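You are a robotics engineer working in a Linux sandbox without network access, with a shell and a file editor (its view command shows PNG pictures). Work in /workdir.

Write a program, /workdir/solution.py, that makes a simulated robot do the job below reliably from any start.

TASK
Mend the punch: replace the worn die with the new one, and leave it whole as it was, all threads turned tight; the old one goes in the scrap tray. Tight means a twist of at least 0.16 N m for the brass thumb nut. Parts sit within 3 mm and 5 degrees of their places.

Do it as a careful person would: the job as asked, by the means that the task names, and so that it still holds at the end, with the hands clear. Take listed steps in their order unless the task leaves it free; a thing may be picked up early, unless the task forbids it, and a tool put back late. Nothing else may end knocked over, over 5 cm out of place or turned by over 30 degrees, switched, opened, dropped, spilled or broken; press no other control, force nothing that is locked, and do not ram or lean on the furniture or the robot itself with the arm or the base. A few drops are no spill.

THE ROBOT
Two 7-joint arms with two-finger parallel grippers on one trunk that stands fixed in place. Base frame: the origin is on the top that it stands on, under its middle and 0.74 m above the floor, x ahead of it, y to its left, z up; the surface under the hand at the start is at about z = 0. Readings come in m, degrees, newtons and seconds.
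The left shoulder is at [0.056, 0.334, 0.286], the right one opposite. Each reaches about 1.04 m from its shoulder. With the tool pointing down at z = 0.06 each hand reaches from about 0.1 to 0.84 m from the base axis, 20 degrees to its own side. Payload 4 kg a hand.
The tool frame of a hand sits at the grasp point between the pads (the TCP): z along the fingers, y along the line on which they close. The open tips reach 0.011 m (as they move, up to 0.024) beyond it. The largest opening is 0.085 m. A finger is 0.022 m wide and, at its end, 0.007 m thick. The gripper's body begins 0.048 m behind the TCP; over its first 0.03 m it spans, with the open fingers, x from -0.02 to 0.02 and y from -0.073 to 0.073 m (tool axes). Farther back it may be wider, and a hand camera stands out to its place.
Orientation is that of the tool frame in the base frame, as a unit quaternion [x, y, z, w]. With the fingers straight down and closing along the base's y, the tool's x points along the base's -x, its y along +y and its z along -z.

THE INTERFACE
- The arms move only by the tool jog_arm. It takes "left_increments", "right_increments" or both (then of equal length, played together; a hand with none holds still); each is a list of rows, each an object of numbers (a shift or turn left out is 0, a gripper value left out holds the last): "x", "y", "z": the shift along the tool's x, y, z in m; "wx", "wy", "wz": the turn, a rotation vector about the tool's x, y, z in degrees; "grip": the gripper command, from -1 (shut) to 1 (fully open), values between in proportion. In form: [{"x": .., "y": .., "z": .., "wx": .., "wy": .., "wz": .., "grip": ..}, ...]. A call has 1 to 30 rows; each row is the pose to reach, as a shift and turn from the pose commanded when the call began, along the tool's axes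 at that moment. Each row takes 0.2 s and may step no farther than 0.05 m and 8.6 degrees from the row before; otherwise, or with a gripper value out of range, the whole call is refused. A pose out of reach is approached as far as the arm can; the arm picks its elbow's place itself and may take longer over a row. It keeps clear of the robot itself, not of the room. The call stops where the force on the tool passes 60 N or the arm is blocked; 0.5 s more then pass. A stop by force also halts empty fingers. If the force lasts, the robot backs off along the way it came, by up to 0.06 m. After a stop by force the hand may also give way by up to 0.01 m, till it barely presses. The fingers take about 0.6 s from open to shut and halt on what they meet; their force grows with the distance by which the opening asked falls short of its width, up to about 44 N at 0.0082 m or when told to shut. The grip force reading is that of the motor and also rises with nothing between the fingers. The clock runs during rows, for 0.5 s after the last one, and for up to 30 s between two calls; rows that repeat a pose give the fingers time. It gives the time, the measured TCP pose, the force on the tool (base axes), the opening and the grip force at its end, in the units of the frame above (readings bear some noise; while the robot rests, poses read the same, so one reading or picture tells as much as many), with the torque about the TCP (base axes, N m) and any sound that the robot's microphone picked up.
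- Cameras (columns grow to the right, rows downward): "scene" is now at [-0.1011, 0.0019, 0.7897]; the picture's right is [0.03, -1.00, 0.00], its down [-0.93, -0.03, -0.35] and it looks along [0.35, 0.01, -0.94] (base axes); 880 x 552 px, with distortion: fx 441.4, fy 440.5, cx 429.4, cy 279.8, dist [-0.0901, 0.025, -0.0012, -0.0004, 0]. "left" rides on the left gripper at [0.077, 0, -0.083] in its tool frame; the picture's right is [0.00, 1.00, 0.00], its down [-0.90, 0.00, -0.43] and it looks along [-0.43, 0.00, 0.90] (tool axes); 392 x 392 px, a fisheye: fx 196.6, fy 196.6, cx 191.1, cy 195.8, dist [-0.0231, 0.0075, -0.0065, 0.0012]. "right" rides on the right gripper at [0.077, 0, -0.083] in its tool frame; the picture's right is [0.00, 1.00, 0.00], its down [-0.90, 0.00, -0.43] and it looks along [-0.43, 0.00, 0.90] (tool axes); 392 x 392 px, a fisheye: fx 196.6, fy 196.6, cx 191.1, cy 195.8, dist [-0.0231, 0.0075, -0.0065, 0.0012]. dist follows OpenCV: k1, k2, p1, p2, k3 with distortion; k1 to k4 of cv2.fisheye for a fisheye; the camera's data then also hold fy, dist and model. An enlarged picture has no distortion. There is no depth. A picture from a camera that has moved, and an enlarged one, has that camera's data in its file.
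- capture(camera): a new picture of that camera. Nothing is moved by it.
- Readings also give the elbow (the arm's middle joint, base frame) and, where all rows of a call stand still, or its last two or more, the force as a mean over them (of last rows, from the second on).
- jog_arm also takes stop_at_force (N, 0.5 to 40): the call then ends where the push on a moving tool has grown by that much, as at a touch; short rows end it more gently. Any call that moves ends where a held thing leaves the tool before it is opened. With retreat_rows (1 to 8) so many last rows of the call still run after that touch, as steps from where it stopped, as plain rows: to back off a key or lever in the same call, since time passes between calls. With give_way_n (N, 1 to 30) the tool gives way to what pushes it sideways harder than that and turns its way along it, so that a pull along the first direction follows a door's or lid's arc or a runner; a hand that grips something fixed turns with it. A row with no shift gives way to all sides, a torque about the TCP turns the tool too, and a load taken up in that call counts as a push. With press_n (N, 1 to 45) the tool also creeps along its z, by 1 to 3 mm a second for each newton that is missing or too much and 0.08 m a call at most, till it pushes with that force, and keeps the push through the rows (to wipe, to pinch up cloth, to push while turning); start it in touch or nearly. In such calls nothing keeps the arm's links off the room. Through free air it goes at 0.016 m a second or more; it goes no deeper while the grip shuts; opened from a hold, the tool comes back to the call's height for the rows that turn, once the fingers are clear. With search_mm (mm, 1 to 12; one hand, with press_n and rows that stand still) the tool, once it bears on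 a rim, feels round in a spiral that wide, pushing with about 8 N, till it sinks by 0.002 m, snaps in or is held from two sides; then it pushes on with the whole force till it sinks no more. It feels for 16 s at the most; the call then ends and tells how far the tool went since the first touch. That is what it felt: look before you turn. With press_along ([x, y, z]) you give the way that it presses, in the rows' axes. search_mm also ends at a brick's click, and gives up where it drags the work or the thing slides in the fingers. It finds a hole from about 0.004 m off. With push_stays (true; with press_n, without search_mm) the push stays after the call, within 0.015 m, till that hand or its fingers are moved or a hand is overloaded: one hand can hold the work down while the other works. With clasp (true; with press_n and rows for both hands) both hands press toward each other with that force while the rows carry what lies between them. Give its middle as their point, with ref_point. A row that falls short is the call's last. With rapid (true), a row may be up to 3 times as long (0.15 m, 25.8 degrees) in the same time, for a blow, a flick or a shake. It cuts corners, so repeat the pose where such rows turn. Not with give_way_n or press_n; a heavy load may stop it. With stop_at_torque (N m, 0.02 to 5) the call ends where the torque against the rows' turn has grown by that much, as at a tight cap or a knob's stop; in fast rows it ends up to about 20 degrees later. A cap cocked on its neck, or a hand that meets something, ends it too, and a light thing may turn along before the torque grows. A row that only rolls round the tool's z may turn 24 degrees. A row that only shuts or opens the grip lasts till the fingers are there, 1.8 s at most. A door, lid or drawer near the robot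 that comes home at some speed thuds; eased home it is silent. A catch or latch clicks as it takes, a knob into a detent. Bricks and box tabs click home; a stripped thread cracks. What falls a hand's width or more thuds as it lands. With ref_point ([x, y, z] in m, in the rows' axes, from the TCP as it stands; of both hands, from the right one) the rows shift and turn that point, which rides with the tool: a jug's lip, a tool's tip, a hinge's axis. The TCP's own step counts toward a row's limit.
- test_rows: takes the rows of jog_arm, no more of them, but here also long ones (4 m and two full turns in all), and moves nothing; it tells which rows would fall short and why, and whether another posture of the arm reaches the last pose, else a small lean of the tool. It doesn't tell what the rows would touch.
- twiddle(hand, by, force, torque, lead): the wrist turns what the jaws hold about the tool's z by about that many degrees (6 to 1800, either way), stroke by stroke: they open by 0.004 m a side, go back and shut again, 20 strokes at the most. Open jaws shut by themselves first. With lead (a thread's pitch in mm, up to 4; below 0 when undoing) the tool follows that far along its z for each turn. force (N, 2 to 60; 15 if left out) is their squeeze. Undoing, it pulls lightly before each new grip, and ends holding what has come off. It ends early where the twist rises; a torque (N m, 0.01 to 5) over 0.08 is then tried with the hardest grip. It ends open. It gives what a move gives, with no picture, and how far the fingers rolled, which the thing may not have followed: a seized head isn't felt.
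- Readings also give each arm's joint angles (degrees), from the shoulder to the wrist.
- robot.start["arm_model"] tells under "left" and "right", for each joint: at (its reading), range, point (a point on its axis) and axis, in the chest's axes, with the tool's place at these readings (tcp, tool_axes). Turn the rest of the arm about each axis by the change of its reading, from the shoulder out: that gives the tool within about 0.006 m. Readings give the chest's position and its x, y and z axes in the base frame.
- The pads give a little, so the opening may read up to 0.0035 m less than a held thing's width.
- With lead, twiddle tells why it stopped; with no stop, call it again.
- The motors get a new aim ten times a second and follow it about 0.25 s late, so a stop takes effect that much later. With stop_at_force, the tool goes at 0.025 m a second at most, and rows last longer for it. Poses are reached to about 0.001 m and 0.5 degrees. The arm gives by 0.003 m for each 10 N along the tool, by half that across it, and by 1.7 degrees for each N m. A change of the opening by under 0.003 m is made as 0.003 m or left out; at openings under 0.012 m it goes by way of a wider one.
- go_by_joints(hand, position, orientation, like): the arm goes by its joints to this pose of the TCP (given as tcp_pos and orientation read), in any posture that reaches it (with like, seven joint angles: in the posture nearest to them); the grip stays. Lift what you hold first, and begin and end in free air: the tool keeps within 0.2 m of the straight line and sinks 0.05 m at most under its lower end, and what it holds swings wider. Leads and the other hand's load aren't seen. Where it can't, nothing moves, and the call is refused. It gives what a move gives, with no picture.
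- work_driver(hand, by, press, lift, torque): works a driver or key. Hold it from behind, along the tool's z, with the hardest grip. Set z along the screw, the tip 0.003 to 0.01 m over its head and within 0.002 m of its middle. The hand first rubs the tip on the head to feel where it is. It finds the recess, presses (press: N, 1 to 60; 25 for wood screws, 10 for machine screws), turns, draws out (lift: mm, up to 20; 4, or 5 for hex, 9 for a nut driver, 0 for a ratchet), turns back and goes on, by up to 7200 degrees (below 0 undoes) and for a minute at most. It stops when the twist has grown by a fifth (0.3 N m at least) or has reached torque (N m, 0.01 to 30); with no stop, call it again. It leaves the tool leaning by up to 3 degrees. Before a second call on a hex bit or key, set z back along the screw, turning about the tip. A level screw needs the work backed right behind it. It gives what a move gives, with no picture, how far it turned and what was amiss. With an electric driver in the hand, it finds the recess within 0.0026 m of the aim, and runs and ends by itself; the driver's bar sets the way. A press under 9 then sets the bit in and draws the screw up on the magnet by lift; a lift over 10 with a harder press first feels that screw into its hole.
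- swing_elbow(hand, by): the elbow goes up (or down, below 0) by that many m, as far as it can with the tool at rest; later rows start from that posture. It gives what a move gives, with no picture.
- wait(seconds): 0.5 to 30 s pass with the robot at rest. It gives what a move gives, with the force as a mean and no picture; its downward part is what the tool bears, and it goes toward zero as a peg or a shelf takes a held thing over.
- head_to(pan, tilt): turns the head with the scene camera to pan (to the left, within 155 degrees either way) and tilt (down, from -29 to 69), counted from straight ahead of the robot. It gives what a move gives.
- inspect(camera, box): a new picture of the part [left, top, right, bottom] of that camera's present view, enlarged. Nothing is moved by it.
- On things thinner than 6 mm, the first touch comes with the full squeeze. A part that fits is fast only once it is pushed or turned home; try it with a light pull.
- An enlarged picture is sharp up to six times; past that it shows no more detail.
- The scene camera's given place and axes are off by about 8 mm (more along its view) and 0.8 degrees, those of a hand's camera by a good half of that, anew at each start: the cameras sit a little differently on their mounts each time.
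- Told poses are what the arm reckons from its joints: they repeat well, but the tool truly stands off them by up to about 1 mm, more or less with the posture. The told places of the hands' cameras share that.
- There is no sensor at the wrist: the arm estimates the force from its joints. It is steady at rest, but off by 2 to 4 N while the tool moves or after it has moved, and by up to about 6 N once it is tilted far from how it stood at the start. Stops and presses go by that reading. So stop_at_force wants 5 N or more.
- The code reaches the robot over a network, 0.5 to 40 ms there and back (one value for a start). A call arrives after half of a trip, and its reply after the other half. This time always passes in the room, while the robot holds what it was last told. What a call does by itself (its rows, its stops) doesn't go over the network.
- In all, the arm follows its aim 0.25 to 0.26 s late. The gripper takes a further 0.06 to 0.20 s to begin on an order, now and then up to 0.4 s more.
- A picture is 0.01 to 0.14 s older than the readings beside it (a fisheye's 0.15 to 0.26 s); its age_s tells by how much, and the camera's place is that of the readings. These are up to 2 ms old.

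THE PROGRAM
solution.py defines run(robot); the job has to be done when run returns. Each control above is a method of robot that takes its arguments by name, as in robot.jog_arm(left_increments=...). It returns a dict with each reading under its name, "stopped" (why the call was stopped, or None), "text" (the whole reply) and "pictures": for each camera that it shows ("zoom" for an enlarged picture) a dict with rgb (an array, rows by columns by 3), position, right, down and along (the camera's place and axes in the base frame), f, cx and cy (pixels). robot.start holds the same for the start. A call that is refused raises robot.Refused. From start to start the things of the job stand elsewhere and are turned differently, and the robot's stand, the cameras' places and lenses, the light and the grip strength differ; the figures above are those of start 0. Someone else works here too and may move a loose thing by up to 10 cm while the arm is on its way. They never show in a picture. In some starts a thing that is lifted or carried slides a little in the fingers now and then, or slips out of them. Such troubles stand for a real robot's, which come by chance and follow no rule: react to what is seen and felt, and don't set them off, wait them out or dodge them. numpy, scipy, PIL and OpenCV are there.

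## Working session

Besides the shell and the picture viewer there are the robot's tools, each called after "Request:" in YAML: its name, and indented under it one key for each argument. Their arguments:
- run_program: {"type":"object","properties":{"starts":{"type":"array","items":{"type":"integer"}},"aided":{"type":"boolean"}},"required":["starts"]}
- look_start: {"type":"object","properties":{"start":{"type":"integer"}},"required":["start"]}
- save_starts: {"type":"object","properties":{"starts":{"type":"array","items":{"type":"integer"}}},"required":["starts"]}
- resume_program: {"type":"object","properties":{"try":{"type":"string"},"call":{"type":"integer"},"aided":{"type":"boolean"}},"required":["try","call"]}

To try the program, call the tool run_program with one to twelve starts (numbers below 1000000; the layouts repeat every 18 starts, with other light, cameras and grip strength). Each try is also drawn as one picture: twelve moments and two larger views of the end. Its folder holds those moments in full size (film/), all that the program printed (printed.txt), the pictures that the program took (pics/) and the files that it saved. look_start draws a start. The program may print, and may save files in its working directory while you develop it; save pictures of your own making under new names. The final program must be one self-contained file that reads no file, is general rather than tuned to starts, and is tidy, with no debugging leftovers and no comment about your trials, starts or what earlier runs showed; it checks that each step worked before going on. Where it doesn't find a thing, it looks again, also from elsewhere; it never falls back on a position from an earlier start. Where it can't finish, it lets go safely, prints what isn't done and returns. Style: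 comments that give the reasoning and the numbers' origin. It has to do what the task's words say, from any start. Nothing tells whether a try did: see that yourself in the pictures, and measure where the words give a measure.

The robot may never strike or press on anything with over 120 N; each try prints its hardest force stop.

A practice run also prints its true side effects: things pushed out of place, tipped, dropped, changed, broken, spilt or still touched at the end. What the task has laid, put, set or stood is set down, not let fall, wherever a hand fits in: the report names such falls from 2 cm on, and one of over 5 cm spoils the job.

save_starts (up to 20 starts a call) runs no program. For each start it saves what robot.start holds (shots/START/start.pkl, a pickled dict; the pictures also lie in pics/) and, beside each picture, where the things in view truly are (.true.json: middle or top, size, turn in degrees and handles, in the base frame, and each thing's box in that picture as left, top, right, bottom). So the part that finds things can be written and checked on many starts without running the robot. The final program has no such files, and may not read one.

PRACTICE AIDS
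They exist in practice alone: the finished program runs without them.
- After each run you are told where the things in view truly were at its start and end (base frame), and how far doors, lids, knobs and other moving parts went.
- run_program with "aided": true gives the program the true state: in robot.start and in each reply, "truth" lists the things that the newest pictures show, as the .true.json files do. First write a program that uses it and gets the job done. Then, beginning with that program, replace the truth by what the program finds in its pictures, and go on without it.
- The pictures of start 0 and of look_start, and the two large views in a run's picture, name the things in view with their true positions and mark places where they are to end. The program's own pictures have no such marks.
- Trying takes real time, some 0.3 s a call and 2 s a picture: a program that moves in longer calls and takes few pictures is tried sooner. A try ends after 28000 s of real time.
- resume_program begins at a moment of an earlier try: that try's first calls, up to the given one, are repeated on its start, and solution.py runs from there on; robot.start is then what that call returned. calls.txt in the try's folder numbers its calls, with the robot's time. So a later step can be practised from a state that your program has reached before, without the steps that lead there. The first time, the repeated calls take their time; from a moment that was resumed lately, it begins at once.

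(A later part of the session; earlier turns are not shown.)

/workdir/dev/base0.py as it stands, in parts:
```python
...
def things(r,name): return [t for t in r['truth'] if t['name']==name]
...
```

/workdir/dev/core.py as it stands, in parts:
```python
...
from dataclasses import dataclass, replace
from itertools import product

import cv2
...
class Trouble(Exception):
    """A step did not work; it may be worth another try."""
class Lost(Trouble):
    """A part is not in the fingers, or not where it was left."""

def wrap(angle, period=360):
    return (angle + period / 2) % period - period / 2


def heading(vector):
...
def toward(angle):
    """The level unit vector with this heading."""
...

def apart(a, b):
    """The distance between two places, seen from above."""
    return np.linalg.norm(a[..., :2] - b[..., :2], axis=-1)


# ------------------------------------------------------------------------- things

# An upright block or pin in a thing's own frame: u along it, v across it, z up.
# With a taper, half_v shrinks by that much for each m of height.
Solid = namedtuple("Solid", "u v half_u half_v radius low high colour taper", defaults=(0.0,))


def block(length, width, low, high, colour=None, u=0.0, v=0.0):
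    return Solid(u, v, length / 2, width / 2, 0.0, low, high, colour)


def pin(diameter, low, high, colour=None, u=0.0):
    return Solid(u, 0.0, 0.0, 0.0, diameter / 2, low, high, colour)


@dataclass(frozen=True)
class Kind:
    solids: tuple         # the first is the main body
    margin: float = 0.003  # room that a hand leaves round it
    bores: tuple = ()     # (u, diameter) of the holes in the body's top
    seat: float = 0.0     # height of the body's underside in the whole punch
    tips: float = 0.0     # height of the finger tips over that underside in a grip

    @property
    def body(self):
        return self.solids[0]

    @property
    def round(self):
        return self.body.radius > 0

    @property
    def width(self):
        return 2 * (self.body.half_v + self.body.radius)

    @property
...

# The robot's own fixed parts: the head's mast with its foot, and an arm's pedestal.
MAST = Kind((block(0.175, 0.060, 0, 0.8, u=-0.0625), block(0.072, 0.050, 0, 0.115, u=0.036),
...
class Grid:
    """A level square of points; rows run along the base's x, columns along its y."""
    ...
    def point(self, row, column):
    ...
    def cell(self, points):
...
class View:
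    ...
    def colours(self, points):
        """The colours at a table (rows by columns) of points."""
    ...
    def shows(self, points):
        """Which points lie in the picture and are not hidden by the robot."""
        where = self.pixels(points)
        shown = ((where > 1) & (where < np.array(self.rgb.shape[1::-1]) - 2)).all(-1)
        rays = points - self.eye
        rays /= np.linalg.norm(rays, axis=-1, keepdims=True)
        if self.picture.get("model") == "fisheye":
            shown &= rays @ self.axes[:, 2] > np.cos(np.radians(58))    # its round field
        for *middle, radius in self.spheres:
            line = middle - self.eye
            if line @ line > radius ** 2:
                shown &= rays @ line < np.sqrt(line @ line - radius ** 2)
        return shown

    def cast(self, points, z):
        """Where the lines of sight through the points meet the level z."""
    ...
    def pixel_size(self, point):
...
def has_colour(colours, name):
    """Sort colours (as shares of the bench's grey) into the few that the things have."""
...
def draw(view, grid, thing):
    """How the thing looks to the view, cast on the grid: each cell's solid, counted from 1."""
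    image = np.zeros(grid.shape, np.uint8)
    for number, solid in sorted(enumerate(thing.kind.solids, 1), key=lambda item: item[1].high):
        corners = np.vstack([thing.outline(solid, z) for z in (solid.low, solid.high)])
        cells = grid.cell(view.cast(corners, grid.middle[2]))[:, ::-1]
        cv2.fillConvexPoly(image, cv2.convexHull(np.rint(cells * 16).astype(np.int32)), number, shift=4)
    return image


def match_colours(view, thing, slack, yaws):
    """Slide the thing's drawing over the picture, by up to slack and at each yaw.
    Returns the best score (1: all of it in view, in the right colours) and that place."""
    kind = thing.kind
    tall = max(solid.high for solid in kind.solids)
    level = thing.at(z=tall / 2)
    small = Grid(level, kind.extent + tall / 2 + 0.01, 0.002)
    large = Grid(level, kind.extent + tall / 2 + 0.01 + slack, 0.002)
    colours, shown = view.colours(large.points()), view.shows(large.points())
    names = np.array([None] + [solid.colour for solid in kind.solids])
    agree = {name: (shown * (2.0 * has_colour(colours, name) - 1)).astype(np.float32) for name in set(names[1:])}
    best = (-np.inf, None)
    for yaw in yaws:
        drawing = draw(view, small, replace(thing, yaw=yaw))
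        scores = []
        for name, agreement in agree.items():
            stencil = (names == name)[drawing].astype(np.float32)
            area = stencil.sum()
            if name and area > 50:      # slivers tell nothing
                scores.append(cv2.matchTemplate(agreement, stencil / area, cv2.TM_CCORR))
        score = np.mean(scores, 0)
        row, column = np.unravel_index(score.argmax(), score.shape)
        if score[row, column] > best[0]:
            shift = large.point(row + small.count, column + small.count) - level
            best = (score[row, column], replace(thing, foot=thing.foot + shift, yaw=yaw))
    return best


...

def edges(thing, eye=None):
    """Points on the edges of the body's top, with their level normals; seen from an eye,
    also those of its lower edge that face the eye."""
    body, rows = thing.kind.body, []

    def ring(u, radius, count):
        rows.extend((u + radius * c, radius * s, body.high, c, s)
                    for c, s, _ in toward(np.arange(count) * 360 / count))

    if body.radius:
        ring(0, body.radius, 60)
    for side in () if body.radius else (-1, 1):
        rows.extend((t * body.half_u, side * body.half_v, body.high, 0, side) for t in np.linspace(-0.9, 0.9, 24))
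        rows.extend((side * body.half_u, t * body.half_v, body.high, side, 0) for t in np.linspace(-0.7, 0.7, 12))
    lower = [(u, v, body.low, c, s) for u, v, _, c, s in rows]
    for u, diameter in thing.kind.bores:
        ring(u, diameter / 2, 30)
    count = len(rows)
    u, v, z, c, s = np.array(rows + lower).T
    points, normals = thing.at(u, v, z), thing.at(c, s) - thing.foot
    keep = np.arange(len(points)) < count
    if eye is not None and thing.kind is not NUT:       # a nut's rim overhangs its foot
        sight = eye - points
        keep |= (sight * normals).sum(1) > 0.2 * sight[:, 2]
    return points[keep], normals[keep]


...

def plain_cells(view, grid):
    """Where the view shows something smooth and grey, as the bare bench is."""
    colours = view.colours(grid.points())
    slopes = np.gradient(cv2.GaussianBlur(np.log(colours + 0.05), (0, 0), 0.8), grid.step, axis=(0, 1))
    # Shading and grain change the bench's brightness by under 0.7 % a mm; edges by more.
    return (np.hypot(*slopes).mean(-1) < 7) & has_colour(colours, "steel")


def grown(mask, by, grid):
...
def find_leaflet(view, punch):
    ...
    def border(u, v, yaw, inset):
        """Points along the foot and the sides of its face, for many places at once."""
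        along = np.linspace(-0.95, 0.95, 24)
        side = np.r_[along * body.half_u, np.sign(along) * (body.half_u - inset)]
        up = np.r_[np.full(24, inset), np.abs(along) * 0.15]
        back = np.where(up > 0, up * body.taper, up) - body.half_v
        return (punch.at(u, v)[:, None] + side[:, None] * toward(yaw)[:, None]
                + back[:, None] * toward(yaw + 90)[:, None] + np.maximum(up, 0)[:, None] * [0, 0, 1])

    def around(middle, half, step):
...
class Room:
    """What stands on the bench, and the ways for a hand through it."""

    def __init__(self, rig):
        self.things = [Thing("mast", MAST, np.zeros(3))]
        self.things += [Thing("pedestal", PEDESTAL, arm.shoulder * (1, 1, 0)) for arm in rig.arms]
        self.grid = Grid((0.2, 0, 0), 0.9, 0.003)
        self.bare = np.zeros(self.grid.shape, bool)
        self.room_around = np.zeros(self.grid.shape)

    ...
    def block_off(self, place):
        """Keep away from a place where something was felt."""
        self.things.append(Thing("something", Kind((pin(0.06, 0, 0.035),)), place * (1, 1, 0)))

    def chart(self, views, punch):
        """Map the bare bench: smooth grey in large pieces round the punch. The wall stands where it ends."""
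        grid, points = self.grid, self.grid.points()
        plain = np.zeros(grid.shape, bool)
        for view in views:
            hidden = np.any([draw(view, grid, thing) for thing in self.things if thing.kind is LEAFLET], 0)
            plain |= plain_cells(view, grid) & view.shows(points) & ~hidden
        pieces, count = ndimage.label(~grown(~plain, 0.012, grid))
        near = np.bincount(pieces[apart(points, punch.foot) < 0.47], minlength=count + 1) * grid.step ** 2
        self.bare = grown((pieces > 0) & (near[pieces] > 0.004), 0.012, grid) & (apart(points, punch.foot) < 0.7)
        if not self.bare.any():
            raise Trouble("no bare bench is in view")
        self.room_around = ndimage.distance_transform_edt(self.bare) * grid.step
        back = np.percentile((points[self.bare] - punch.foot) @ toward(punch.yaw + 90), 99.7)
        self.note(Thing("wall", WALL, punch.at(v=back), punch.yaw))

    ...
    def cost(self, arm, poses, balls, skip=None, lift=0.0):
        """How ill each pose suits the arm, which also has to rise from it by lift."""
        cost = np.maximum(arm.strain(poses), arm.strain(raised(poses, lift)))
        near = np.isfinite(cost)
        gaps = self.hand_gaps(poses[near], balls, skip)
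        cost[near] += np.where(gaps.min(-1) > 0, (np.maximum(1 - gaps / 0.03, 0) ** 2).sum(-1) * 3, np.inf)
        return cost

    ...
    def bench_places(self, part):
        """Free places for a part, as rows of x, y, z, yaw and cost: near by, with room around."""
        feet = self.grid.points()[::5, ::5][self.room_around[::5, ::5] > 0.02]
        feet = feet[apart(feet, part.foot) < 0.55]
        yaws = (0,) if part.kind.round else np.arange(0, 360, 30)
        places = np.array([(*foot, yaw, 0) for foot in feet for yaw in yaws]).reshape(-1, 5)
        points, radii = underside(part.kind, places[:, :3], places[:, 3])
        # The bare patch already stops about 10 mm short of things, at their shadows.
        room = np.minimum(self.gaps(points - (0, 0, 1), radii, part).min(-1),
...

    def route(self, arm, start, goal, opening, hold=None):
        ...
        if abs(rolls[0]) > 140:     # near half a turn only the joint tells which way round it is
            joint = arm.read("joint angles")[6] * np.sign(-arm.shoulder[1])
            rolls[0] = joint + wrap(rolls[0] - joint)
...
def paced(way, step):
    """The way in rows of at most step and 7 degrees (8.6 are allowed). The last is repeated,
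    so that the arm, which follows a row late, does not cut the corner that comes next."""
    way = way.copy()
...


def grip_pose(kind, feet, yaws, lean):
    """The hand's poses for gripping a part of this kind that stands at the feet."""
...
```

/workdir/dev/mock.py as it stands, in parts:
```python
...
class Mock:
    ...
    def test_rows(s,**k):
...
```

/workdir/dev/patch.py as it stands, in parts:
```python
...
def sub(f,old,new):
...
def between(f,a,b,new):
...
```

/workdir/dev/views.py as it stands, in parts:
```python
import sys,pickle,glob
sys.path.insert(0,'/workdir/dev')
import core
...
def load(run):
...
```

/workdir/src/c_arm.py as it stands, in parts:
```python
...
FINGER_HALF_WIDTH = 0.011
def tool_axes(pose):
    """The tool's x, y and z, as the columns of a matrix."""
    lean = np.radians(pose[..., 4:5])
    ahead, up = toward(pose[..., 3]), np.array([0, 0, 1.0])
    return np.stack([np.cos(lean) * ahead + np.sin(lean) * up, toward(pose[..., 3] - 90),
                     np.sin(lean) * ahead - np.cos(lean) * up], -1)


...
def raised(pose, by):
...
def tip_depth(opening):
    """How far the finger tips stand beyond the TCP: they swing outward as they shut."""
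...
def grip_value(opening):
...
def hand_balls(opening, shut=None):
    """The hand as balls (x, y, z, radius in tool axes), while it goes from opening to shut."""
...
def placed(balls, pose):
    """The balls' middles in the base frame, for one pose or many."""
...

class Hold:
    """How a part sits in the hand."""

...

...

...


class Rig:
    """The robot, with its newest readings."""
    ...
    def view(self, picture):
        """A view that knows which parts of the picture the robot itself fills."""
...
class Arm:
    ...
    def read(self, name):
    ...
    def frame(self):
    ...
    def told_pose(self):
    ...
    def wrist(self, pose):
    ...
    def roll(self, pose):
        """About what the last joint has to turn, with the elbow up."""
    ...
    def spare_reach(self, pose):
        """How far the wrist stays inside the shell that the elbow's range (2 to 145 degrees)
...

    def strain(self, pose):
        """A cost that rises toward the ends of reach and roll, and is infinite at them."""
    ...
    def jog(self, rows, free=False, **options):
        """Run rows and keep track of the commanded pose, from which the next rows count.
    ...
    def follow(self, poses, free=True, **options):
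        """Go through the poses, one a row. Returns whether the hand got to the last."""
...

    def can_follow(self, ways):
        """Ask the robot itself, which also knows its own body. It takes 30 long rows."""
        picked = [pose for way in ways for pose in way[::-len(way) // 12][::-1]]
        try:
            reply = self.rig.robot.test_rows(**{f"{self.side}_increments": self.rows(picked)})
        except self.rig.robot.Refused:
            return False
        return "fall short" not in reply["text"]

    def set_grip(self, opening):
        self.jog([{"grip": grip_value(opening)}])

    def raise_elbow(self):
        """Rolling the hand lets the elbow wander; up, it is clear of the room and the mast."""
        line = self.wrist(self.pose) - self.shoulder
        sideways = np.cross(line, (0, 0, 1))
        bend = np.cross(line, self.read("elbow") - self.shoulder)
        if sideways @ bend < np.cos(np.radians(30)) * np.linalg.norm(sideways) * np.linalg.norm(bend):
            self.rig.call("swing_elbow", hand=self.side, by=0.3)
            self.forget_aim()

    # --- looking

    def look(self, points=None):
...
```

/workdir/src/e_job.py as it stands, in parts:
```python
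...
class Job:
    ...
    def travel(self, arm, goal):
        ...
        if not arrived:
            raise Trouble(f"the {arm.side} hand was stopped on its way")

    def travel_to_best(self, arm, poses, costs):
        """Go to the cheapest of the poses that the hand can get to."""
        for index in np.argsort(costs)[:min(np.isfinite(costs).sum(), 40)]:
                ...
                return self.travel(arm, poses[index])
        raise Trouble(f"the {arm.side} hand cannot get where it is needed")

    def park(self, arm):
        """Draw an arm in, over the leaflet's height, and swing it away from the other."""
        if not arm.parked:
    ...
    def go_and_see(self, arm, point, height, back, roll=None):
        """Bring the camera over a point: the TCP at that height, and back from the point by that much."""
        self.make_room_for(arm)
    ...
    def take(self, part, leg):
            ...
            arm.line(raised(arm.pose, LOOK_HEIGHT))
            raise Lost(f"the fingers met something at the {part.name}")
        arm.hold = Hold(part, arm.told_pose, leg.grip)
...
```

View /tmp/m.png

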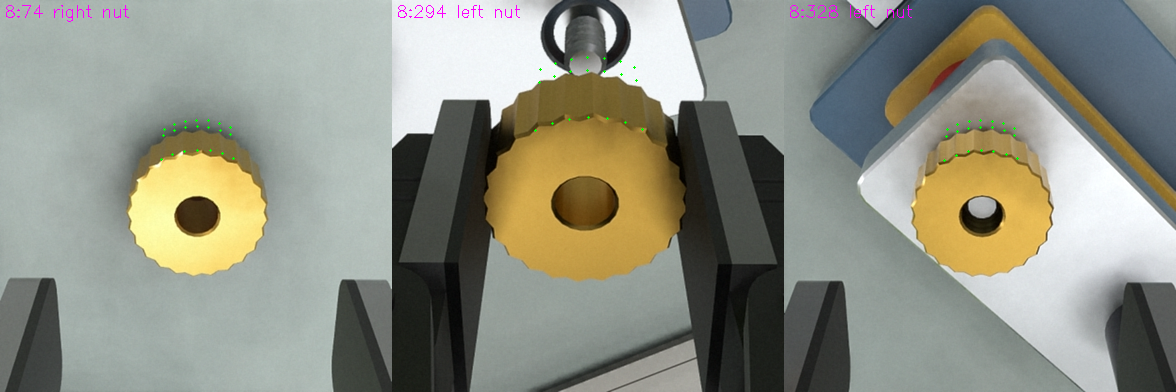

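```bash
cd /workdir; cp -r src /tmp/src_v1; cat > /tmp/p.py <<'EOF'
import sys; sys.path.insert(0,'/workdir/dev')
from patch import *
sub('a_things','from itertools import product\n','from functools import lru_cache\nfrom itertools import combinations, product\n')
sub('a_things','''def wrap(angle''','''class Stuck(Exception):
    """The job cannot be taken any further."""


UP = np.array([0, 0, 1.0])


def wrap(angle''')
between('a_things','def apart(a, b)',None,'''def apart(a, b):
    """The distance between two places, seen from above."""
    return np.linalg.norm(a[..., :2] - b[..., :2], axis=-1)


def unit(vectors):
    return vectors / np.linalg.norm(vectors, axis=-1, keepdims=True)


def best_first(scored):
    return sorted(scored, key=lambda item: -item[0])


def cheapest_first(priced):
    return sorted((item for item in priced if np.isfinite(item[0])), key=lambda item: item[0])


@lru_cache(4096)
def attitude(yaw, tilt, roll):
    return Rotation.from_euler("ZYX", (yaw, tilt, roll), degrees=True).as_matrix()


# ------------------------------------------------------------------------- things

# An upright block or pin in a thing's own frame: u along it, v across it, z up.
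Solid = namedtuple("Solid", "u v half_u half_v radius low high colour")


def block(length, width, low, high, colour=None, u=0.0, v=0.0):
    return Solid(u, v, length / 2, width / 2, 0.0, low, high, colour)


def pin(diameter, low, high, colour=None, u=0.0):
    return Solid(u, 0.0, 0.0, 0.0, diameter / 2, low, high, colour)


def corners(solid, count=18):
    """A solid's outline in its thing's frame, counter-clockwise; a pin's as a polygon."""
    if solid.radius:
        return (solid.u, solid.v, 0) + solid.radius * toward(np.arange(count) * 360 / count)
    return (solid.u, solid.v, 0) + np.array([(1, 1, 0), (-1, 1, 0), (-1, -1, 0), (1, -1, 0)]) * (solid.half_u, solid.half_v, 0)


@dataclass(frozen=True, eq=False)
class Kind:
    solids: tuple           # the first is the main body
    margin: float = 0.003   # room that a hand leaves round it
    bores: tuple = ()       # (u, diameter) of the holes through the body
    seat: float = 0.0       # height of its foot in the whole punch
    tips: float = 0.0       # height of the finger tips over its foot in a grip

    @property
    def body(self):
        return self.solids[0]

    @property
    def round(self):
        return self.body.radius > 0

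    @property
    def reversible(self):
        """Whether it is the same either way up."""
        return len(self.solids) == 1

    @property
    def width(self):
        return 2 * (self.body.half_v + self.body.radius)

    @property
    def height(self):
        return max(solid.high for solid in self.solids)

    @property
    def extent(self):
        return max(np.hypot(abs(s.u) + s.half_u, abs(s.v) + s.half_v) + s.radius for s in self.solids)


# Sizes as measured on the parts. The finger tips stay 1.5 mm or more over whatever
# a part rests on; the die sits 8 mm deep in its pocket, so they stay higher there.
POSTS = (-0.058, 0.058)
NUT = Kind((pin(0.0293, 0.006, 0.017, "brass"), pin(0.016, 0, 0.006)), bores=((0, 0.0086),), seat=0.096, tips=0.0035)
SPRING = Kind((pin(0.030, 0, 0.032, "red"),), bores=((0, 0.0175),), seat=0.047, tips=0.005)
NEW_DIE = Kind((pin(0.0315, 0, 0.020, "steel"),), bores=((0, 0.013),), seat=0.016, tips=0.0095)
WORN_DIE = replace(NEW_DIE, solids=(NEW_DIE.body._replace(colour="amber"),))
STRIPPER = Kind((block(0.156, 0.044, 0, 0.010, "amber"),),
                bores=((0, 0.013), *((u, 0.0165) for u in POSTS)), seat=0.037, tips=0.0015)
KNOB = Kind((pin(0.020, 0.016, 0.044, "dark"),), tips=0.019)
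HOLDER = Kind((block(0.156, 0.0476, 0, 0.016, "steel"), KNOB.body, pin(0.012, -0.038, 0)),
              bores=tuple((u, 0.0176) for u in POSTS), seat=0.079, tips=0.0)
BASE = Kind((block(0.180, 0.093, 0, 0.024, "blue"), block(0.226, 0.030, 0, 0.004),
             *(pin(0.016, 0.024, 0.096, u=u) for u in POSTS),       # posts
             *(pin(0.008, 0.096, 0.110, u=u) for u in POSTS)))      # studs
REST = Kind((block(0.130, 0.060, 0, 0.004, "wood"),
             *(block(0.023, 0.060, 0.004, 0.045, "wood", u=u) for u in (-0.035, 0.035))), 0.006)
TRAY = Kind((block(0.140, 0.100, 0, 0.005, "red"),
             *(block(0.005, 0.100, 0.005, 0.032, "red", u=u) for u in (-0.0675, 0.0675)),
             *(block(0.140, 0.005, 0.005, 0.032, "red", v=v) for v in (-0.0475, 0.0475))), 0.008)

# The leaflet is an A3 card, propped up like a tent: its face goes back by half its height.
LEAFLET_SLANT = 0.5
LEAFLET = Kind(tuple(block(0.420, 0.265 - 2 * LEAFLET_SLANT * z, z, z + 0.033) for z in np.arange(8) * 0.033), 0.004)

# Too tall to pass over: the wall, the head's mast with its foot, and an arm's pedestal.
TALL = 0.8
WALL = Kind((block(3.0, 1.0, 0, TALL, v=0.5),), 0.02)
MAST = Kind((block(0.175, 0.060, 0, TALL, u=-0.0625),), 0.010)
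MAST_FOOT = Kind((block(0.072, 0.050, 0, 0.115, u=0.036), pin(0.110, 0, 0.015, u=-0.030)), 0.010)
PEDESTAL = Kind((pin(0.092, 0, TALL),), 0.015)

# The stack from the bottom up, as the leaflet lists it: name, kind and place along the base.
STACK = (("worn die", WORN_DIE, 0.0), ("stripper plate", STRIPPER, 0.0),
         ("left spring", SPRING, POSTS[0]), ("right spring", SPRING, POSTS[1]), ("holder plate", HOLDER, 0.0),
         ("left nut", NUT, POSTS[0]), ("right nut", NUT, POSTS[1]))
WHOLE_PUNCH = Kind(BASE.solids[:1] + tuple(
    s._replace(u=u, low=s.low + kind.seat, high=s.high + kind.seat)
    for _, kind, u in STACK[1:] for s in kind.solids if s.colour))


@dataclass(eq=False)
class Thing:
    name: str
    kind: Kind
    foot: np.ndarray        # the origin of its own frame
    yaw: float = 0.0        # the heading of its u axis
    tilt: float = 0.0       # about v, and
    roll: float = 0.0       # about u: both are 0 unless it has fallen

    @property
    def axes(self):
        return attitude(float(self.yaw), float(self.tilt), float(self.roll))

    def at(self, u=0.0, v=0.0, z=0.0):
        """Base-frame points for coordinates in the thing's own frame."""
        return self.foot + np.stack(np.broadcast_arrays(u, v, z), -1) @ self.axes.T

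    @property
    def top(self):
        return self.at(z=self.kind.body.high)

    @property
    def middle(self):
        return self.at(z=(self.kind.body.low + self.kind.body.high) / 2)

    @property
    def tipped(self):
        """The angle by which it is off upright."""
        return np.degrees(np.arccos(np.clip(self.axes[2, 2], -1, 1)))

    def posed(self, middle, *angles):
        """A copy with its middle there and, where given, with this yaw, tilt and roll."""
        copy = replace(self, **dict(zip(("yaw", "tilt", "roll"), angles)))
        copy.foot = copy.foot + middle - copy.middle
        return copy

    def flipped(self):
        """A copy that takes up the same room, but with its top for its foot."""
        return replace(self, foot=self.top, roll=wrap(self.roll + 180))

    def take_place_of(self, other):
        self.foot, self.yaw, self.tilt, self.roll = other.foot, other.yaw, other.tilt, other.roll

    def outline(self, solid, z):
        return self.foot + (corners(solid) + z * UP) @ self.axes.T

    def beside(self, solid, points):
        """How far the points lie to the side of one of its solids."""
        offset = points[..., :2] - self.at(solid.u, solid.v)[:2]
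        u = np.abs(offset @ toward(self.yaw)[:2]) - solid.half_u
        v = np.abs(offset @ toward(self.yaw + 90)[:2]) - solid.half_v
        return np.where((u > 0) & (v > 0), np.hypot(u, v), np.maximum(u, v)) - solid.radius
''')

sub('b_vision','''        rays = points - self.eye
        rays /= np.linalg.norm(rays, axis=-1, keepdims=True)
''','''        rays = unit(points - self.eye)
''')
sub('b_vision','''        corners = np.vstack([thing.outline(solid, z) for z in (solid.low, solid.high)])
        cells = grid.cell(view.cast(corners, grid.middle[2]))[:, ::-1]''','''        outlines = np.vstack([thing.outline(solid, z) for z in (solid.low, solid.high)])
        cells = grid.cell(view.cast(outlines, grid.middle[2]))[:, ::-1]''')
sub('b_vision','''    tall = max(solid.high for solid in kind.solids)
    level = thing.at(z=tall / 2)
    small = Grid(level, kind.extent + tall / 2 + 0.01, 0.002)
    large = Grid(level, kind.extent + tall / 2 + 0.01 + slack, 0.002)
''','''    level, half = thing.at(z=kind.height / 2), kind.extent + kind.height / 2 + 0.01
    small, large = Grid(level, half, 0.002), Grid(level, half + slack, 0.002)
''')
between('b_vision','def edges(thing','def plain_cells','''@lru_cache
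def wireframe(kind):
    """Points along all edges of a kind: for each its place, the edge's direction and the
    normals of the two faces that meet there; then which are the body's, and which lie
    on a pin's smooth side."""
    rows, of_body, smooth = [], [], []
    bores = [pin(diameter, 0, kind.body.high, u=u) for u, diameter in kind.bores]
    for solid in (*kind.solids, *bores):
        outline = corners(solid, 48 if solid is kind.body else 24)
        sides = np.roll(outline, -1, 0) - outline
        outward = np.cross(unit(sides), UP)
        for i, (corner, side) in enumerate(zip(outline, sides)):
            for t, (z, face) in product((0,) if solid.radius else np.linspace(0.12, 0.88, 16),
                                        ((solid.low, -UP), (solid.high, UP))):
                rows.append((corner + t * side + z * UP, unit(side), face, face if solid in bores else outward[i]))
                smooth.append(False)
            if solid.radius and solid not in bores:
                for z in np.arange(solid.low + 0.002, solid.high - 0.001, 0.002):
                    rows.append((corner + z * UP, UP, outward[i - 1], outward[i]))
                    smooth.append(True)
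        of_body += [solid is kind.body] * (len(rows) - len(of_body))
    return (*np.array(rows).swapaxes(0, 1), np.array(of_body), np.array(smooth))


def edges(thing, eye):
    """The points on a thing's edges that an eye sees, their directions, and weights that sum
    to 1. An edge shows where a face at it does, a smooth side only where it turns away."""
    points, directions, first, second, of_body, smooth = wireframe(thing.kind)
    body, sight = thing.kind.body, unit((eye - thing.foot) @ thing.axes - points)
    first, second = (first * sight).sum(1), (second * sight).sum(1)
    seen = np.where(smooth, first * second < 0, np.maximum(first, second) > 0.15)
    for z in (body.low, body.high):     # the body hides what lies behind it
        way = (z - points[:, 2]) / (sight[:, 2] + 1e-9)
        crossing = points + way[:, None] * sight
        seen &= of_body | (way <= 0) | (Thing("", thing.kind, 0 * UP).beside(body, crossing) > 0)
    weights = np.linalg.norm(np.cross(directions, sight), axis=1)[seen]
    return thing.foot + points[seen] @ thing.axes.T, directions[seen] @ thing.axes.T, weights / weights.sum()


def match_edges(view, guesses, reach):
    """Slide the guesses (one part in several attitudes) over the picture, by up to reach.
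    Returns the best places with their scores: 1 where the picture has edges all along
    the part's own, about 0 on clutter."""
    middle, half = guesses[0].middle, guesses[0].kind.extent + 0.02
    step = max(view.pixel_size(middle), reach / 300, half / 70, 0.0008)
    large, small = Grid(middle, reach + half, step), Grid(middle, half, step)
    image = cv2.GaussianBlur(np.sqrt(view.colours(large.points())), (0, 0), 0.9)
    along_x, along_y = np.gradient(image, axis=(0, 1))
    # Squaring the slopes as complex numbers doubles their angle, so light-to-dark and
    # dark-to-light count alike. Slopes under 0.008 a cell are grain and shading.
    slope = ((along_x + 1j * along_y) ** 2).mean(-1)
    slope *= view.shows(large.points()) / (np.abs(slope) + 0.008 ** 2)
    field = np.dstack([slope.real, slope.imag]).astype(np.float32)
    score, choice = -1, 0
    for number, guess in enumerate(guesses):
        points, directions, weights = edges(guess, view.eye)
        flat = view.cast(points, middle[2])
        along = view.cast(points + 0.001 * directions, middle[2]) - flat
        cells = np.clip(np.rint(small.cell(flat)).astype(int), 0, 2 * small.count)
        stencil = np.zeros((*small.shape, 2), np.float32)
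        np.add.at(stencil, tuple(cells.T), toward(2 * heading(along) + 180)[:, :2] * weights[:, None])
        scores = cv2.matchTemplate(field, stencil, cv2.TM_CCORR)
        score, choice = np.maximum(score, scores), np.where(scores > score, number, choice)
    peaks = np.argwhere((score == ndimage.maximum_filter(score, 7)) & (score > 0.2))
    return [(score[row, column], guesses[choice[row, column]].posed(large.point(row + small.count, column + small.count)))
            for row, column in sorted(peaks, key=lambda cell: -score[tuple(cell)])[:8]]


# What a fit may change: shifts along the base's x, y and z, and turns about them.
ON_THE_LEVEL, ONLY_HEIGHT, UPRIGHT, ANYHOW = (1, 1, 0, 0, 0, 1), (0, 0, 1, 0, 0, 0), (1, 1, 1, 0, 0, 1), (1,) * 6


def edge_offsets(view, thing, window):
    """Look to both sides of each edge point, as far as the window, for the picture's edge.
    Returns rows of: point, direction looked in, offset found, weight (0 where none is)."""
    points, directions, weights = edges(thing, view.eye)
    normals, steps = unit(np.cross(directions, points - view.eye)), np.linspace(-1, 1, 25)
    lines = points[:, None] + window * steps[:, None] * normals[:, None]
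    span = max(view.pixel_size(thing.middle), 0.0003) * normals[:, None]
    change = np.linalg.norm(np.sqrt(view.colours(lines + span)) - np.sqrt(view.colours(lines - span)), axis=-1)
    peak = (change * (1 - 0.3 * steps ** 2)).argmax(1)
    weights = weights * view.shows(points)
    clear = (change.max(1) > 0.04) & (peak > 0) & (peak < len(steps) - 1)
    return np.c_[points, normals, window * steps[peak], clear * weights / max(weights.sum(), 0.7)]


def refine(views, thing, free):
    """Fit the thing's edges to those in the views, to a fraction of a pixel.
    Returns the share of its edges that were met, and the fitted thing."""
    pixel, lever = max(view.pixel_size(thing.middle) for view in views), thing.kind.extent
    if thing.kind.round and not thing.tipped:
        free = (*free[:5], 0)
    for window in np.maximum((0.003, 0.003, 0.002, 0.0015, 0.001, 0.001), 1.5 * pixel):
        rows = np.vstack([edge_offsets(view, thing, window) for view in views])
        points, normals, offsets, clear = rows[:, :3], rows[:, 3:6], rows[:, 6], rows[:, 7] / len(views)
        effect = np.c_[normals, np.cross(points - thing.middle, normals) / lever] * free
        weights = clear
        for _ in range(6):      # least squares that lets go of points on other things' edges
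            weighted = effect.T * weights
            change = np.linalg.solve(weighted @ effect + 1e-3 * np.eye(6), weighted @ offsets)
            misfit = offsets - effect @ change
            weights = clear / (1 + (3 * misfit / window) ** 2) ** 2
        if free[3]:
            angles = Rotation.from_matrix(Rotation.from_rotvec(change[3:] / lever).as_matrix() @ thing.axes).as_euler("ZYX", degrees=True)
        else:
            angles = (thing.yaw + np.degrees(change[5] / lever),)
        thing = thing.posed(thing.middle + change[:3], *angles)
    return clear @ (np.abs(misfit) < max(0.0006, 0.6 * pixel)), thing


def has_its_colour(view, thing):
    """Whether the body has its colour, just inside the edge of the end that faces the eye."""
    body = thing.kind.body
    facing = unit(view.eye - thing.middle) @ thing.axes[:, 2]
    z = (body.low + body.high + facing * (body.high - body.low)) / 2
    points = 0.8 * thing.outline(body, z) + 0.2 * thing.at(z=z)
    return has_colour(view.colours(points[None]), body.colour).mean() >= 0.5


def checked(view, matches, free):
    """The best matches that have the part's colour, fitted closely and scored anew."""
    matches = [match for match in best_first(matches)[:80] if has_its_colour(view, match[1])][:16]
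    fits = [refine([view], guess, free) for _, guess in matches]
    return best_first(((score + met) / 2, fitted) for (score, _), (met, fitted) in zip(matches, fits))


def find_by_edges(view, part, reach):
    """Search for a part within reach of its place, lying as it does. Returns (score, part), the best first."""
    turns = (0,) if part.kind.round and not part.tipped else range(-8, 9, 2)
    return checked(view, match_edges(view, [part.posed(part.middle, part.yaw + turn) for turn in turns], reach), ON_THE_LEVEL)


def attitudes(part):
    """Yaws, tilts and rolls in which a fallen part may lie, finely enough for a fit to start from."""
    if part.kind.round:
        steps = {0: 360, 30: 45, 60: 30, 90: 15} | ({} if part.kind.reversible else {120: 30, 150: 45, 180: 360})
        return [(yaw, 0, roll) for roll, step in steps.items() for yaw in range(0, 360, step)]
    slants = [(tilt, 0) for tilt in (0, 14, -14, 28, -28)] + [(0, 30), (0, -30)]
    if part.kind is HOLDER:     # it cannot stand on its punch
        slants += [(0, roll) for roll in (65, -65, 90, -90)]
    return [(part.yaw + turn, *slant) for turn in range(-90, 90, 4) for slant in slants]


def find_fallen(view, part, middles, reach):
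    """Search for a part that may lie anyhow, within reach of any of the middles."""
    middles = middles[view.shows(middles)]
    guesses = [part.posed(0 * UP, *angles) for angles in attitudes(part)]
    matches = [match for middle in middles
               for match in match_edges(view, [replace(guess, foot=guess.foot + middle) for guess in guesses], reach)]
    return checked(view, matches, ANYHOW)


def find_in_hand(view, part):
    """Fit a held part, which may have slid down in the fingers. Returns (score, part).
    One picture of a small part cannot tell down from away, so that one only gets a new height."""
    free = ONLY_HEIGHT if part.kind.round else UPRIGHT
    return best_first(refine([view], part.posed(part.middle - slide * UP), free) for slide in (0, -0.004, 0.004, 0.008, 0.012))[0]


def crossing(sights):
    """The point nearest to several lines of sight, each given by its eye and a point on it."""
    across = [np.eye(3) - np.outer(*[unit(point - eye)] * 2) for eye, point in sights]
    return np.linalg.lstsq(sum(across), sum(a @ eye for a, (eye, _) in zip(across, sights)), rcond=None)[0]


def surround(thing, margin):
    """Points round the body, with a margin: what a close look has to take in."""
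    body = thing.kind.body
    outline = thing.outline(body, (body.low + body.high) / 2)
    return (outline[:, None] + margin * toward(np.arange(0, 360, 45))).reshape(-1, 3)


''')
sub('b_vision','up * body.taper','up * LEAFLET_SLANT')
sub('b_vision','np.maximum(up, 0)[:, None] * [0, 0, 1])','np.maximum(up, 0)[:, None] * UP)')

between('c_arm','class Hold:','class Rig:','''def grip_pose(kind, feet, yaws, lean, up=UP):
    """The hand's poses for gripping a part of this kind that stands at the feet.
    The lean counts from the part's own upright, wherever that points."""
    bite = min((kind.body.high - kind.tips) / 2, 0.006)     # from the finger tips to the part's axis
    poses = np.zeros(np.shape(yaws) + (5,))
    poses[..., 3], poses[..., 4] = yaws, lean + np.degrees(np.arctan2(-toward(yaws) @ up, up[2]))
    slant = np.radians(lean)
    contact = feet + up * (kind.tips + FINGER_HALF_WIDTH * abs(np.sin(slant)) + bite * np.cos(slant))
    poses[..., :3] = contact - (tip_depth(kind.width) - bite) * tool_axes(poses)[..., 2]
    return poses


def cloud(kind):
    """Points all over a part's ends, in its own frame, so close that no post fits between."""
    points = []
    for solid in kind.solids:
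        if solid.radius:
            end = np.vstack([corners(solid, 8), (solid.u, solid.v, 0)])
        else:
            end = np.array(list(product(np.linspace(-1, 1, 9), (-1, 0, 1), (0,)))) * (solid.half_u, solid.half_v, 0)
        points += [end + solid.low * UP, end + solid.high * UP]
    return np.vstack(points)


class Hold:
    """How a part sits in the hand."""

    def __init__(self, part, pose, grip):
        self.part, self.grip = part, grip
        self.unsure = bool(part.tipped or grip.flipped)     # it has to be stood down and taken anew
        self.measure(part, pose)

    def measure(self, seen, pose):
        axes = tool_axes(pose)
        self.offset, self.yaw = (seen.foot - pose[:3]) @ axes, seen.yaw - pose[3]
        self.balls = np.pad(self.offset + cloud(seen.kind) @ seen.axes.T @ axes, ((0, 0), (0, 1)))

    def centre(self):
        """The jaws push a part to their middle, and a plate square to them."""
        self.offset[1], self.yaw = 0.0, -self.grip.side

    def foot(self, pose):
        return pose[:3] + tool_axes(pose) @ self.offset


''')
sub('c_arm','''    ahead, up = toward(pose[..., 3]), np.array([0, 0, 1.0])
    return np.stack([np.cos(lean) * ahead + np.sin(lean) * up, toward(pose[..., 3] - 90),
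                     np.sin(lean) * ahead - np.cos(lean) * up], -1)''','''    ahead = toward(pose[..., 3])
    return np.stack([np.cos(lean) * ahead + np.sin(lean) * UP, toward(pose[..., 3] - 90),
                     np.sin(lean) * ahead - np.cos(lean) * UP], -1)''')
sub('c_arm','''    def strain(self, pose):''','''    def rise_to_reach(self, pose):
        """How far a pose that is too near the shoulder has to rise to be in reach."""
        line = self.wrist(pose) - self.shoulder
        missing = 0.255 ** 2 - line[..., 0] ** 2 - line[..., 1] ** 2
        return np.where(missing > 0, np.sqrt(np.abs(missing)) - line[..., 2], 0)

    def strain(self, pose):''')
between('c_arm','    def can_follow(self','    def raise_elbow','''    def can_follow(self, ways):
        """Ask the robot itself, which also knows its own body. It takes 30 long rows."""
        each = 26 // max(sum(len(way) > 1 for way in ways), 1)
        picked = [pose for way in ways for pose in way[::-len(way) // each][::-1]]
        try:
            reply = self.rig.robot.test_rows(**{f"{self.side}_increments": self.rows(picked)})
        except self.rig.robot.Refused:
            return False
        return "fall short" not in reply["text"]

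    def set_grip(self, opening):
        self.jog([{"grip": grip_value(opening)}])

    def check_hold(self):
        """Keep the held part's place up to date, and notice when it has left the fingers."""
        hold = self.hold
        if hold:
            hold.part.take_place_of(Thing("", hold.part.kind, hold.foot(self.told_pose), self.told_pose[3] + hold.yaw))
            if self.opening < hold.grip.handle.width - 0.005:       # the pads give by up to 3.5 mm
                self.hold = None
                raise Lost(f"the {hold.part.name} is not in the fingers")

''')
EOF
python3 /tmp/p.py
cat > src/d_room.py <<'EOF'


# ------------------------------------------------------------------------- the room

HEADROOM = 0.018        # in passing: for a part that slides down in the fingers, and for cut corners
OVER_BENCH = 0.038      # no loose thing, wherever it has been moved, is taller than 32 mm
OVER_CLUTTER = 0.12     # where the bench is hidden, or other things lie on it


class Room:
    """What stands on the bench, and the ways for a hand through it."""

    def __init__(self, rig):
        self.things = [Thing("mast", MAST, np.zeros(3)), Thing("mast's foot", MAST_FOOT, np.zeros(3))]
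        self.things += [Thing("pedestal", PEDESTAL, arm.shoulder * (1, 1, 0)) for arm in rig.arms]
        self.base = self.rest = self.tray = None
        self.seats = {}     # each part as it belongs in the punch
        self.grid = Grid((0.2, 0, 0), 0.9, 0.003)
        # Maps of the distance to anything but bare bench, to clutter, and to the bench's edge.
        self.room_around = self.to_clutter = self.to_edge = None

    def note(self, thing):
        self.things = [other for other in self.things if other.name != thing.name] + [thing]
        return thing

    def block_off(self, place):
        """Keep away from a place where something was felt."""
        self.things.append(Thing("something", Kind((pin(0.06, 0, 0.035),)), place * (1, 1, 0)))

    def chart(self, view, punch):
        """Map the bare bench: smooth grey in large pieces round the punch. The wall stands where it ends."""
        grid, points = self.grid, self.grid.points()
        hidden = np.any([draw(view, grid, thing) for thing in self.things if thing.kind is LEAFLET], 0)
        plain = plain_cells(view, grid) & view.shows(points) & ~hidden
        pieces, count = ndimage.label(~grown(~plain, 0.012, grid))
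        near = np.bincount(pieces[apart(points, punch.foot) < 0.47], minlength=count + 1) * grid.step ** 2
        bare = grown((pieces > 0) & (near[pieces] > 0.004), 0.012, grid) & (apart(points, punch.foot) < 0.7)
        if not bare.any():
            raise Trouble("no bare bench is in view")
        # The punch is bolted down square to the bench.
        along = (points - punch.foot) @ punch.axes[:, :2]
        low, high = np.percentile(along[bare], (0.3, 99.7), axis=0)
        self.to_edge = np.minimum(along - low, high - along).min(-1)
        self.note(Thing("wall", WALL, punch.at(v=high[1]), punch.yaw))
        known = np.any([thing.beside(thing.kind.body, points) < 0.1 for thing in self.things if thing.kind is not WALL], 0)
        self.room_around = ndimage.distance_transform_edt(bare) * grid.step
        self.to_clutter = ndimage.distance_transform_edt(bare | known | (self.to_edge < 0.02)) * grid.step

    def others(self, part):
        return [thing for thing in self.things if thing is not part]

    def height_near(self, points, reach, part):
        """The top of whatever a fallen part could lie on, within reach of each point."""
        return np.max([np.where(thing.beside(solid, points) < reach, thing.foot[2] + solid.high, 0)
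                       for thing in self.others(part) if thing.kind.height < 0.2 for solid in thing.kind.solids], 0)

    def on_punch(self, part):
        """Whether a part stands in its seat, or over it on the posts."""
        return apart(part.foot, self.seats[part].foot) < 0.006 and part.foot[2] > 0.01

    def gaps(self, poses, balls, things):
        """The least gap between the balls and each of the things, at each pose."""
        points = placed(balls, poses) - balls[:, 3:] * UP
        return np.stack([np.min([np.maximum(thing.beside(solid, points) - balls[:, 3] - thing.kind.margin,
                                            points[..., 2] - thing.foot[2] - solid.high).min(-1)
                                 for solid in thing.kind.solids], 0) for thing in things], -1)

    def cost(self, arm, poses, balls, part=None, lift=0.0):
        """How ill each pose suits the arm, which also has to rise from it by lift."""
        cost = np.maximum(arm.strain(poses), arm.strain(raised(poses, lift)))
        cost[(placed(balls, poses)[..., 2] - 1.2 * balls[:, 3]).min(-1) < 0] = np.inf        # the bench
        near = np.isfinite(cost)
        gaps = self.gaps(poses[near], balls, self.others(part))
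        cost[near] += np.where(gaps.min(-1) > -0.0005, (np.maximum(1 - gaps / 0.03, 0) ** 2).sum(-1) * 3, np.inf)
        return cost

    def rise_to_clear(self, poses, balls, part):
        """How far the balls have to rise from each pose to pass well over what is under them."""
        points = placed(balls, poses) - balls[:, 3:] * UP
        floor = np.where(self.grid.read(self.to_clutter, points) < balls[:, 3] + 0.02, OVER_CLUTTER, OVER_BENCH)
        for thing in self.others(part):
            for solid in thing.kind.solids if thing.kind.height < TALL else ():
                over = thing.beside(solid, points) < balls[:, 3] + thing.kind.margin + HEADROOM / 2
                floor = np.where(over, np.maximum(floor, thing.foot[2] + solid.high + HEADROOM), floor)
        return np.maximum((floor - points[..., 2]).max(-1), 0)

    def clear_of(self, pose, hold):
        """The pose over this one at which the held part is free of its place."""
        return raised(pose, min(self.rise_to_clear(pose, hold.balls, hold.part), 0.13))

    def edge_cost(self, points):
        """A part that gets away near the bench's edge ends on the floor."""
        return np.maximum(1 - self.grid.read(self.to_edge, points) / 0.25, 0) ** 2

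    def bench_places(self, part):
        """Free places for a part, as rows of x, y, z, yaw and cost: near by, with room around."""
        feet = self.grid.points()[::6, ::6][self.room_around[::6, ::6] > 0.02]
        yaws = (0,) if part.kind.round else np.arange(0, 360, 30)
        places = np.array([(*foot, yaw, 0) for foot in feet[apart(feet, part.foot) < 0.55] for yaw in yaws]).reshape(-1, 5)
        balls = np.pad(np.unique(cloud(part.kind)[:, :2], axis=0), ((0, 0), (0, 2)))
        points = placed(balls, places)
        # The bare patch already stops about 10 mm short of things, at their shadows.
        room = np.minimum(self.grid.read(self.room_around, points) + 0.01, self.grid.read(self.to_clutter, points) - 0.02).min(-1)
        places, room = places[room > 0.012], room[room > 0.012]
        room = np.minimum(room, self.gaps(raised(places, -1), balls, self.others(part)).min(-1))
        places[:, 4] = 4 * apart(places, part.foot) + 4 * np.maximum(1 - room / 0.06, 0) ** 2 + 10 * self.edge_cost(places)
        return places[room > 0.012]

    def route(self, arm, start, goal, opening, hold=None):
        """Poses, one a row, that take the hand from start to goal: round the shoulder, bowed
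        out where need be, and no higher than it has to go. None if there is no such way."""
        part = hold and hold.part
        balls = np.vstack([hand_balls(opening)] + ([hold.balls] if hold else []))
        tall = [thing for thing in self.things if thing.kind.height >= TALL]
        ends = np.array([start, goal])
        rolls = arm.roll(ends)
        if abs(rolls[0]) > 140:     # near half a turn only the joint tells which way round it is
            joint = arm.read("joint angles")[6] * np.sign(-arm.shoulder[1])
            rolls[0] = joint + wrap(rolls[0] - joint)
        # A hand that starts too near something, or at the end of its reach, may still leave.
        least_gap = np.minimum(self.gaps(ends, balls, tall).min(0) - 0.001, 0)
        least_reach = min(arm.spare_reach(start) - 0.001, 0.008)
        t, bows = np.linspace(0, 1, 31)[:, None], np.linspace(-0.15, 0.15, 21)
        bearing = np.interp(t, (0, 1), heading(ends[:, :3] - arm.shoulder))
        ways = []
        for turning in ((0, 1), (0, 0.5), (0.5, 1)):        # the part of the way on which the hand turns
            lattice = np.zeros((len(t), len(bows), 5))
            lattice[..., :3] = (arm.shoulder + np.interp(t, (0, 1), apart(ends, arm.shoulder))[..., None] * toward(bearing)
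                                + bows[:, None] * toward(heading(goal - start) + 90))
            lattice[..., 3], lattice[..., 4] = bearing + np.interp(t, turning, rolls), np.interp(t, turning, ends[:, 4])
            # It climbs 1.5 m for each m; a turn counts as the way that its camera goes.
            climb = 1.5 * (apart(start, goal) + 0.1 * np.radians(np.ptp(rolls)))
            lattice[..., 2] = np.maximum(start[2] - climb * t, goal[2] - climb * (1 - t)).clip(ends[:, 2].min())
            lattice[..., 2] += np.maximum(self.rise_to_clear(lattice, balls, part), arm.rise_to_reach(lattice))
            gaps = self.gaps(lattice, balls, tall)
            costs = 6 * lattice[..., 2] + (np.maximum(1 - gaps / 0.05, 0) ** 2).sum(-1) + bool(hold) * 2 * self.edge_cost(lattice)
            cost, track = cheapest_track(np.where((gaps >= least_gap).all(-1) & (arm.spare_reach(lattice) >= least_reach), costs, np.inf))
            way = lattice[np.arange(len(t)), track]
            way[:, 2] = (way[:, 2] - climb * np.abs(t - t.T)).max(1)
            if arm.spare_reach(way).min() >= least_reach:
                ways.append((cost - 3 * np.ptp(turning), way))
        step = 0.025 if hold else 0.04
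        for _, way in cheapest_first(ways):
            return np.vstack([paced(np.array([start, way[0]]), step), paced(way, step), paced(np.array([way[-1], goal]), step)])
        return None


def cheapest_track(costs, swerve=0.3):
    """The cheapest way down a table of costs, from the middle column back to it and by at
    most one column a row. Returns its cost and its columns."""
    columns, middle = np.arange(costs.shape[1]), costs.shape[1] // 2
    totals = [np.where(columns == middle, 0, np.inf)]
    for row in costs[1:]:
        totals.append(row + np.minimum(totals[-1], ndimage.minimum_filter1d(totals[-1], 3) + swerve))
    track = [middle]
    for total in totals[-2::-1]:
        aside = np.abs(columns - track[-1])
        track.append(np.where(aside <= 1, total + aside * swerve, np.inf).argmin())
    return totals[-1][middle], track[::-1]


def paced(way, step):
    """The way in rows of at most step and 7 degrees (8.6 are allowed). The last is repeated,
    so that the arm, which follows a row late, does not cut the corner that comes next."""
    way = way.copy()
    way[:, 3] = np.unwrap(way[:, 3], period=360)
    change = np.diff(way, axis=0)
    rows = np.maximum(np.linalg.norm(change[:, :3], axis=1) / step, np.abs(change[:, 3:]).sum(1) / 7)
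    rows = np.r_[0, np.cumsum(rows)]
    if rows[-1] < 0.001:
        return way[-1:]
    stops = np.r_[np.linspace(0, rows[-1], int(rows[-1]) + 2)[1:], rows[-1]]
    return np.column_stack([np.interp(stops, rows, column) for column in way.T])


class Pilot:
    """Takes the hands through the room."""

    def __init__(self, rig, room):
        self.rig, self.room = rig, room

    def travel(self, arm, goal):
        way = self.room.route(arm, arm.pose, goal, arm.opening, arm.hold)
        if way is None:
            raise Trouble(f"there is no clear way for the {arm.side} hand")
        arm.parked = False
        for piece in np.array_split(way, len(way) // 30 + 1):
            arrived = arm.follow(piece)
            arm.check_hold()
            arm.raise_elbow()
            if not arrived:
                raise Trouble(f"the {arm.side} hand was stopped on its way")

    def travel_to_best(self, arm, poses, costs):
        """Go to the cheapest of the poses that the hand can get to."""
        ranked = [pose for _, pose in cheapest_first(zip(costs, poses))]
        for pose in ranked[:4] + ranked[4:40:4]:
            way = self.room.route(arm, arm.pose, pose, arm.opening, arm.hold)
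            if way is not None and arm.can_follow([way]):
                return self.travel(arm, pose)
        raise Trouble(f"the {arm.side} hand cannot get where it is needed")

    def park(self, arm):
        """Draw an arm in, over the leaflet's height, and swing it away from the other."""
        if not arm.parked:
            outward = np.arange(-60, 91, 15)
            bearings = outward * np.sign(arm.shoulder[1])
            poses = np.column_stack([(arm.shoulder + 0.3 * toward(bearings))[:, :2],
                                     np.full(len(bearings), 0.36), bearings, 0 * bearings])
            self.travel_to_best(arm, poses, self.room.cost(arm, poses, hand_balls(arm.opening)) - outward / 30)
            arm.parked = True

    def make_room_for(self, arm):
        for other in self.rig.arms:
            if other is not arm:
                self.park(other)

    def go_and_see(self, arm, point, height, back, roll=None):
        """Bring the camera over a point: the TCP at that height, and back from the point by that much."""
        yaws, leans = np.array(list(product(np.arange(0, 360, 10), (0, 15, 25)))).T
        poses = np.column_stack([(point - back * toward(yaws))[:, :2], np.full(len(yaws), height), yaws, leans])
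        costs = self.room.cost(arm, poses, hand_balls(arm.opening), arm.hold and arm.hold.part) + leans / 5
        costs += np.abs(arm.roll(poses) - arm.roll(arm.pose)) / 200 if roll is None else np.abs(arm.roll(poses) - roll) / 15
        if np.isfinite(costs).any():
            self.make_room_for(arm)
        self.travel_to_best(arm, poses, costs)
EOF
sed -n '/def raise_elbow/,/forget_aim()/p' src/c_arm.py | head -3; grep -n "np.sign(-arm.shoulder" -B2 -A2 src/d_room.py | head; grep -h -E "^ +[1-4] .*jog_a" runs/015_start{0,8}/log.txt | cut -c1-130; python3 - <<'EOF'
import pickle,numpy as np
for n in (0,1,5,8,15,17):
    s=pickle.load(open(f'/workdir/shots/{n}/start.pkl','rb'))
    print(n,[(np.round(s[h+'_tcp_pos'],2).tolist(),round((180-np.degrees(np.arctan2(s[h+'_tcp_pos'][1]-y,s[h+'_tcp_pos'][0]-.06))+180)%360-180),s[h+'_joint angles'][6]) for h,y in(('left',.33),('right',-.33))])
EOF
```

```text
    def raise_elbow(self):
        """Rolling the hand lets the elbow wander; up, it is clear of the room and the mast."""
        line = self.wrist(self.pose) - self.shoulder
116-        rolls = arm.roll(ends)
117-        if abs(rolls[0]) > 140:     # near half a turn only the joint tells which way round it is
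118:            joint = arm.read("joint angles")[6] * np.sign(-arm.shoulder[1])
119-            rolls[0] = joint + wrap(rolls[0] - joint)
120-        # A hand that starts too near something, or at the end of its reach, may still leave.
   1    8.6    . jog_a l 30  p [0.2164 0.6015 0.3597] y13.8 l0.2 w0.0852 F [ 0.6 -1.9  0.4] Tz-0.01 J7 46    
   2   11.8    . jog_a l 13  p [0.0601 0.6298 0.3614] y90.2 l0.2 w0.0852 F [-0.1 -1.1  0.6] Tz0.04 J7 1    
   3   18.3    . jog_a r 30  p [ 0.2764 -0.5855  0.3601] y-6.9 l0.3 w0.0852 F [ 1.  -0.5  0.2] Tz0.04 J7 46    
   4   21.7    . jog_a r 14  p [ 0.0611 -0.6306  0.3615] y270.0 l0.2 w0.0852 F [0.2 0.3 1.1] Tz-0.06 J7 -6    
   1    8.6    . jog_a l 30  p [0.1843 0.6233 0.3868] y21.0 l0.1 w0.0851 F [ 0.7 -0.9  0.4] Tz0.05 J7 30    
   2   11.7    . jog_a l 13  p [0.0605 0.63   0.3608] y89.7 l0.1 w0.0851 F [0.2 0.2 0.9] Tz0.17 J7 -14    
   3   18.2    . jog_a r 30  p [ 0.2787 -0.5856  0.3603] y-6.9 l0.1 w0.0851 F [1.7 1.4 1.8] Tz0.14 J7 45    
   4   21.5    . jog_a r 14  p [ 0.0601 -0.6295  0.3602] y-89.8 l-0.1 w0.0851 F [1.7 0.5 0.6] Tz0.07 J7 -6    
0 [([0.4, 0.23, 0.34], -164, 132.0), ([0.37, -0.06, 0.31], 139, 136.0)]
1 [([0.54, -0.09, 0.28], -139, 137.3), ([0.38, -0.49, 0.39], -153, -149.3)]
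5 [([0.45, -0.07, 0.39], -134, 138.1), ([0.46, -0.55, 0.3], -151, -139.7)]
8 [([0.43, 0.33, 0.39], -180, 134.4), ([0.37, -0.05, 0.31], 138, 135.7)]
15 [([0.46, -0.06, 0.39], -135, 136.4), ([0.37, -0.55, 0.41], -145, -139.1)]
17 [([0.54, -0.02, 0.3], -144, 141.8), ([0.35, -0.49, 0.35], -151, -149.3)]
```

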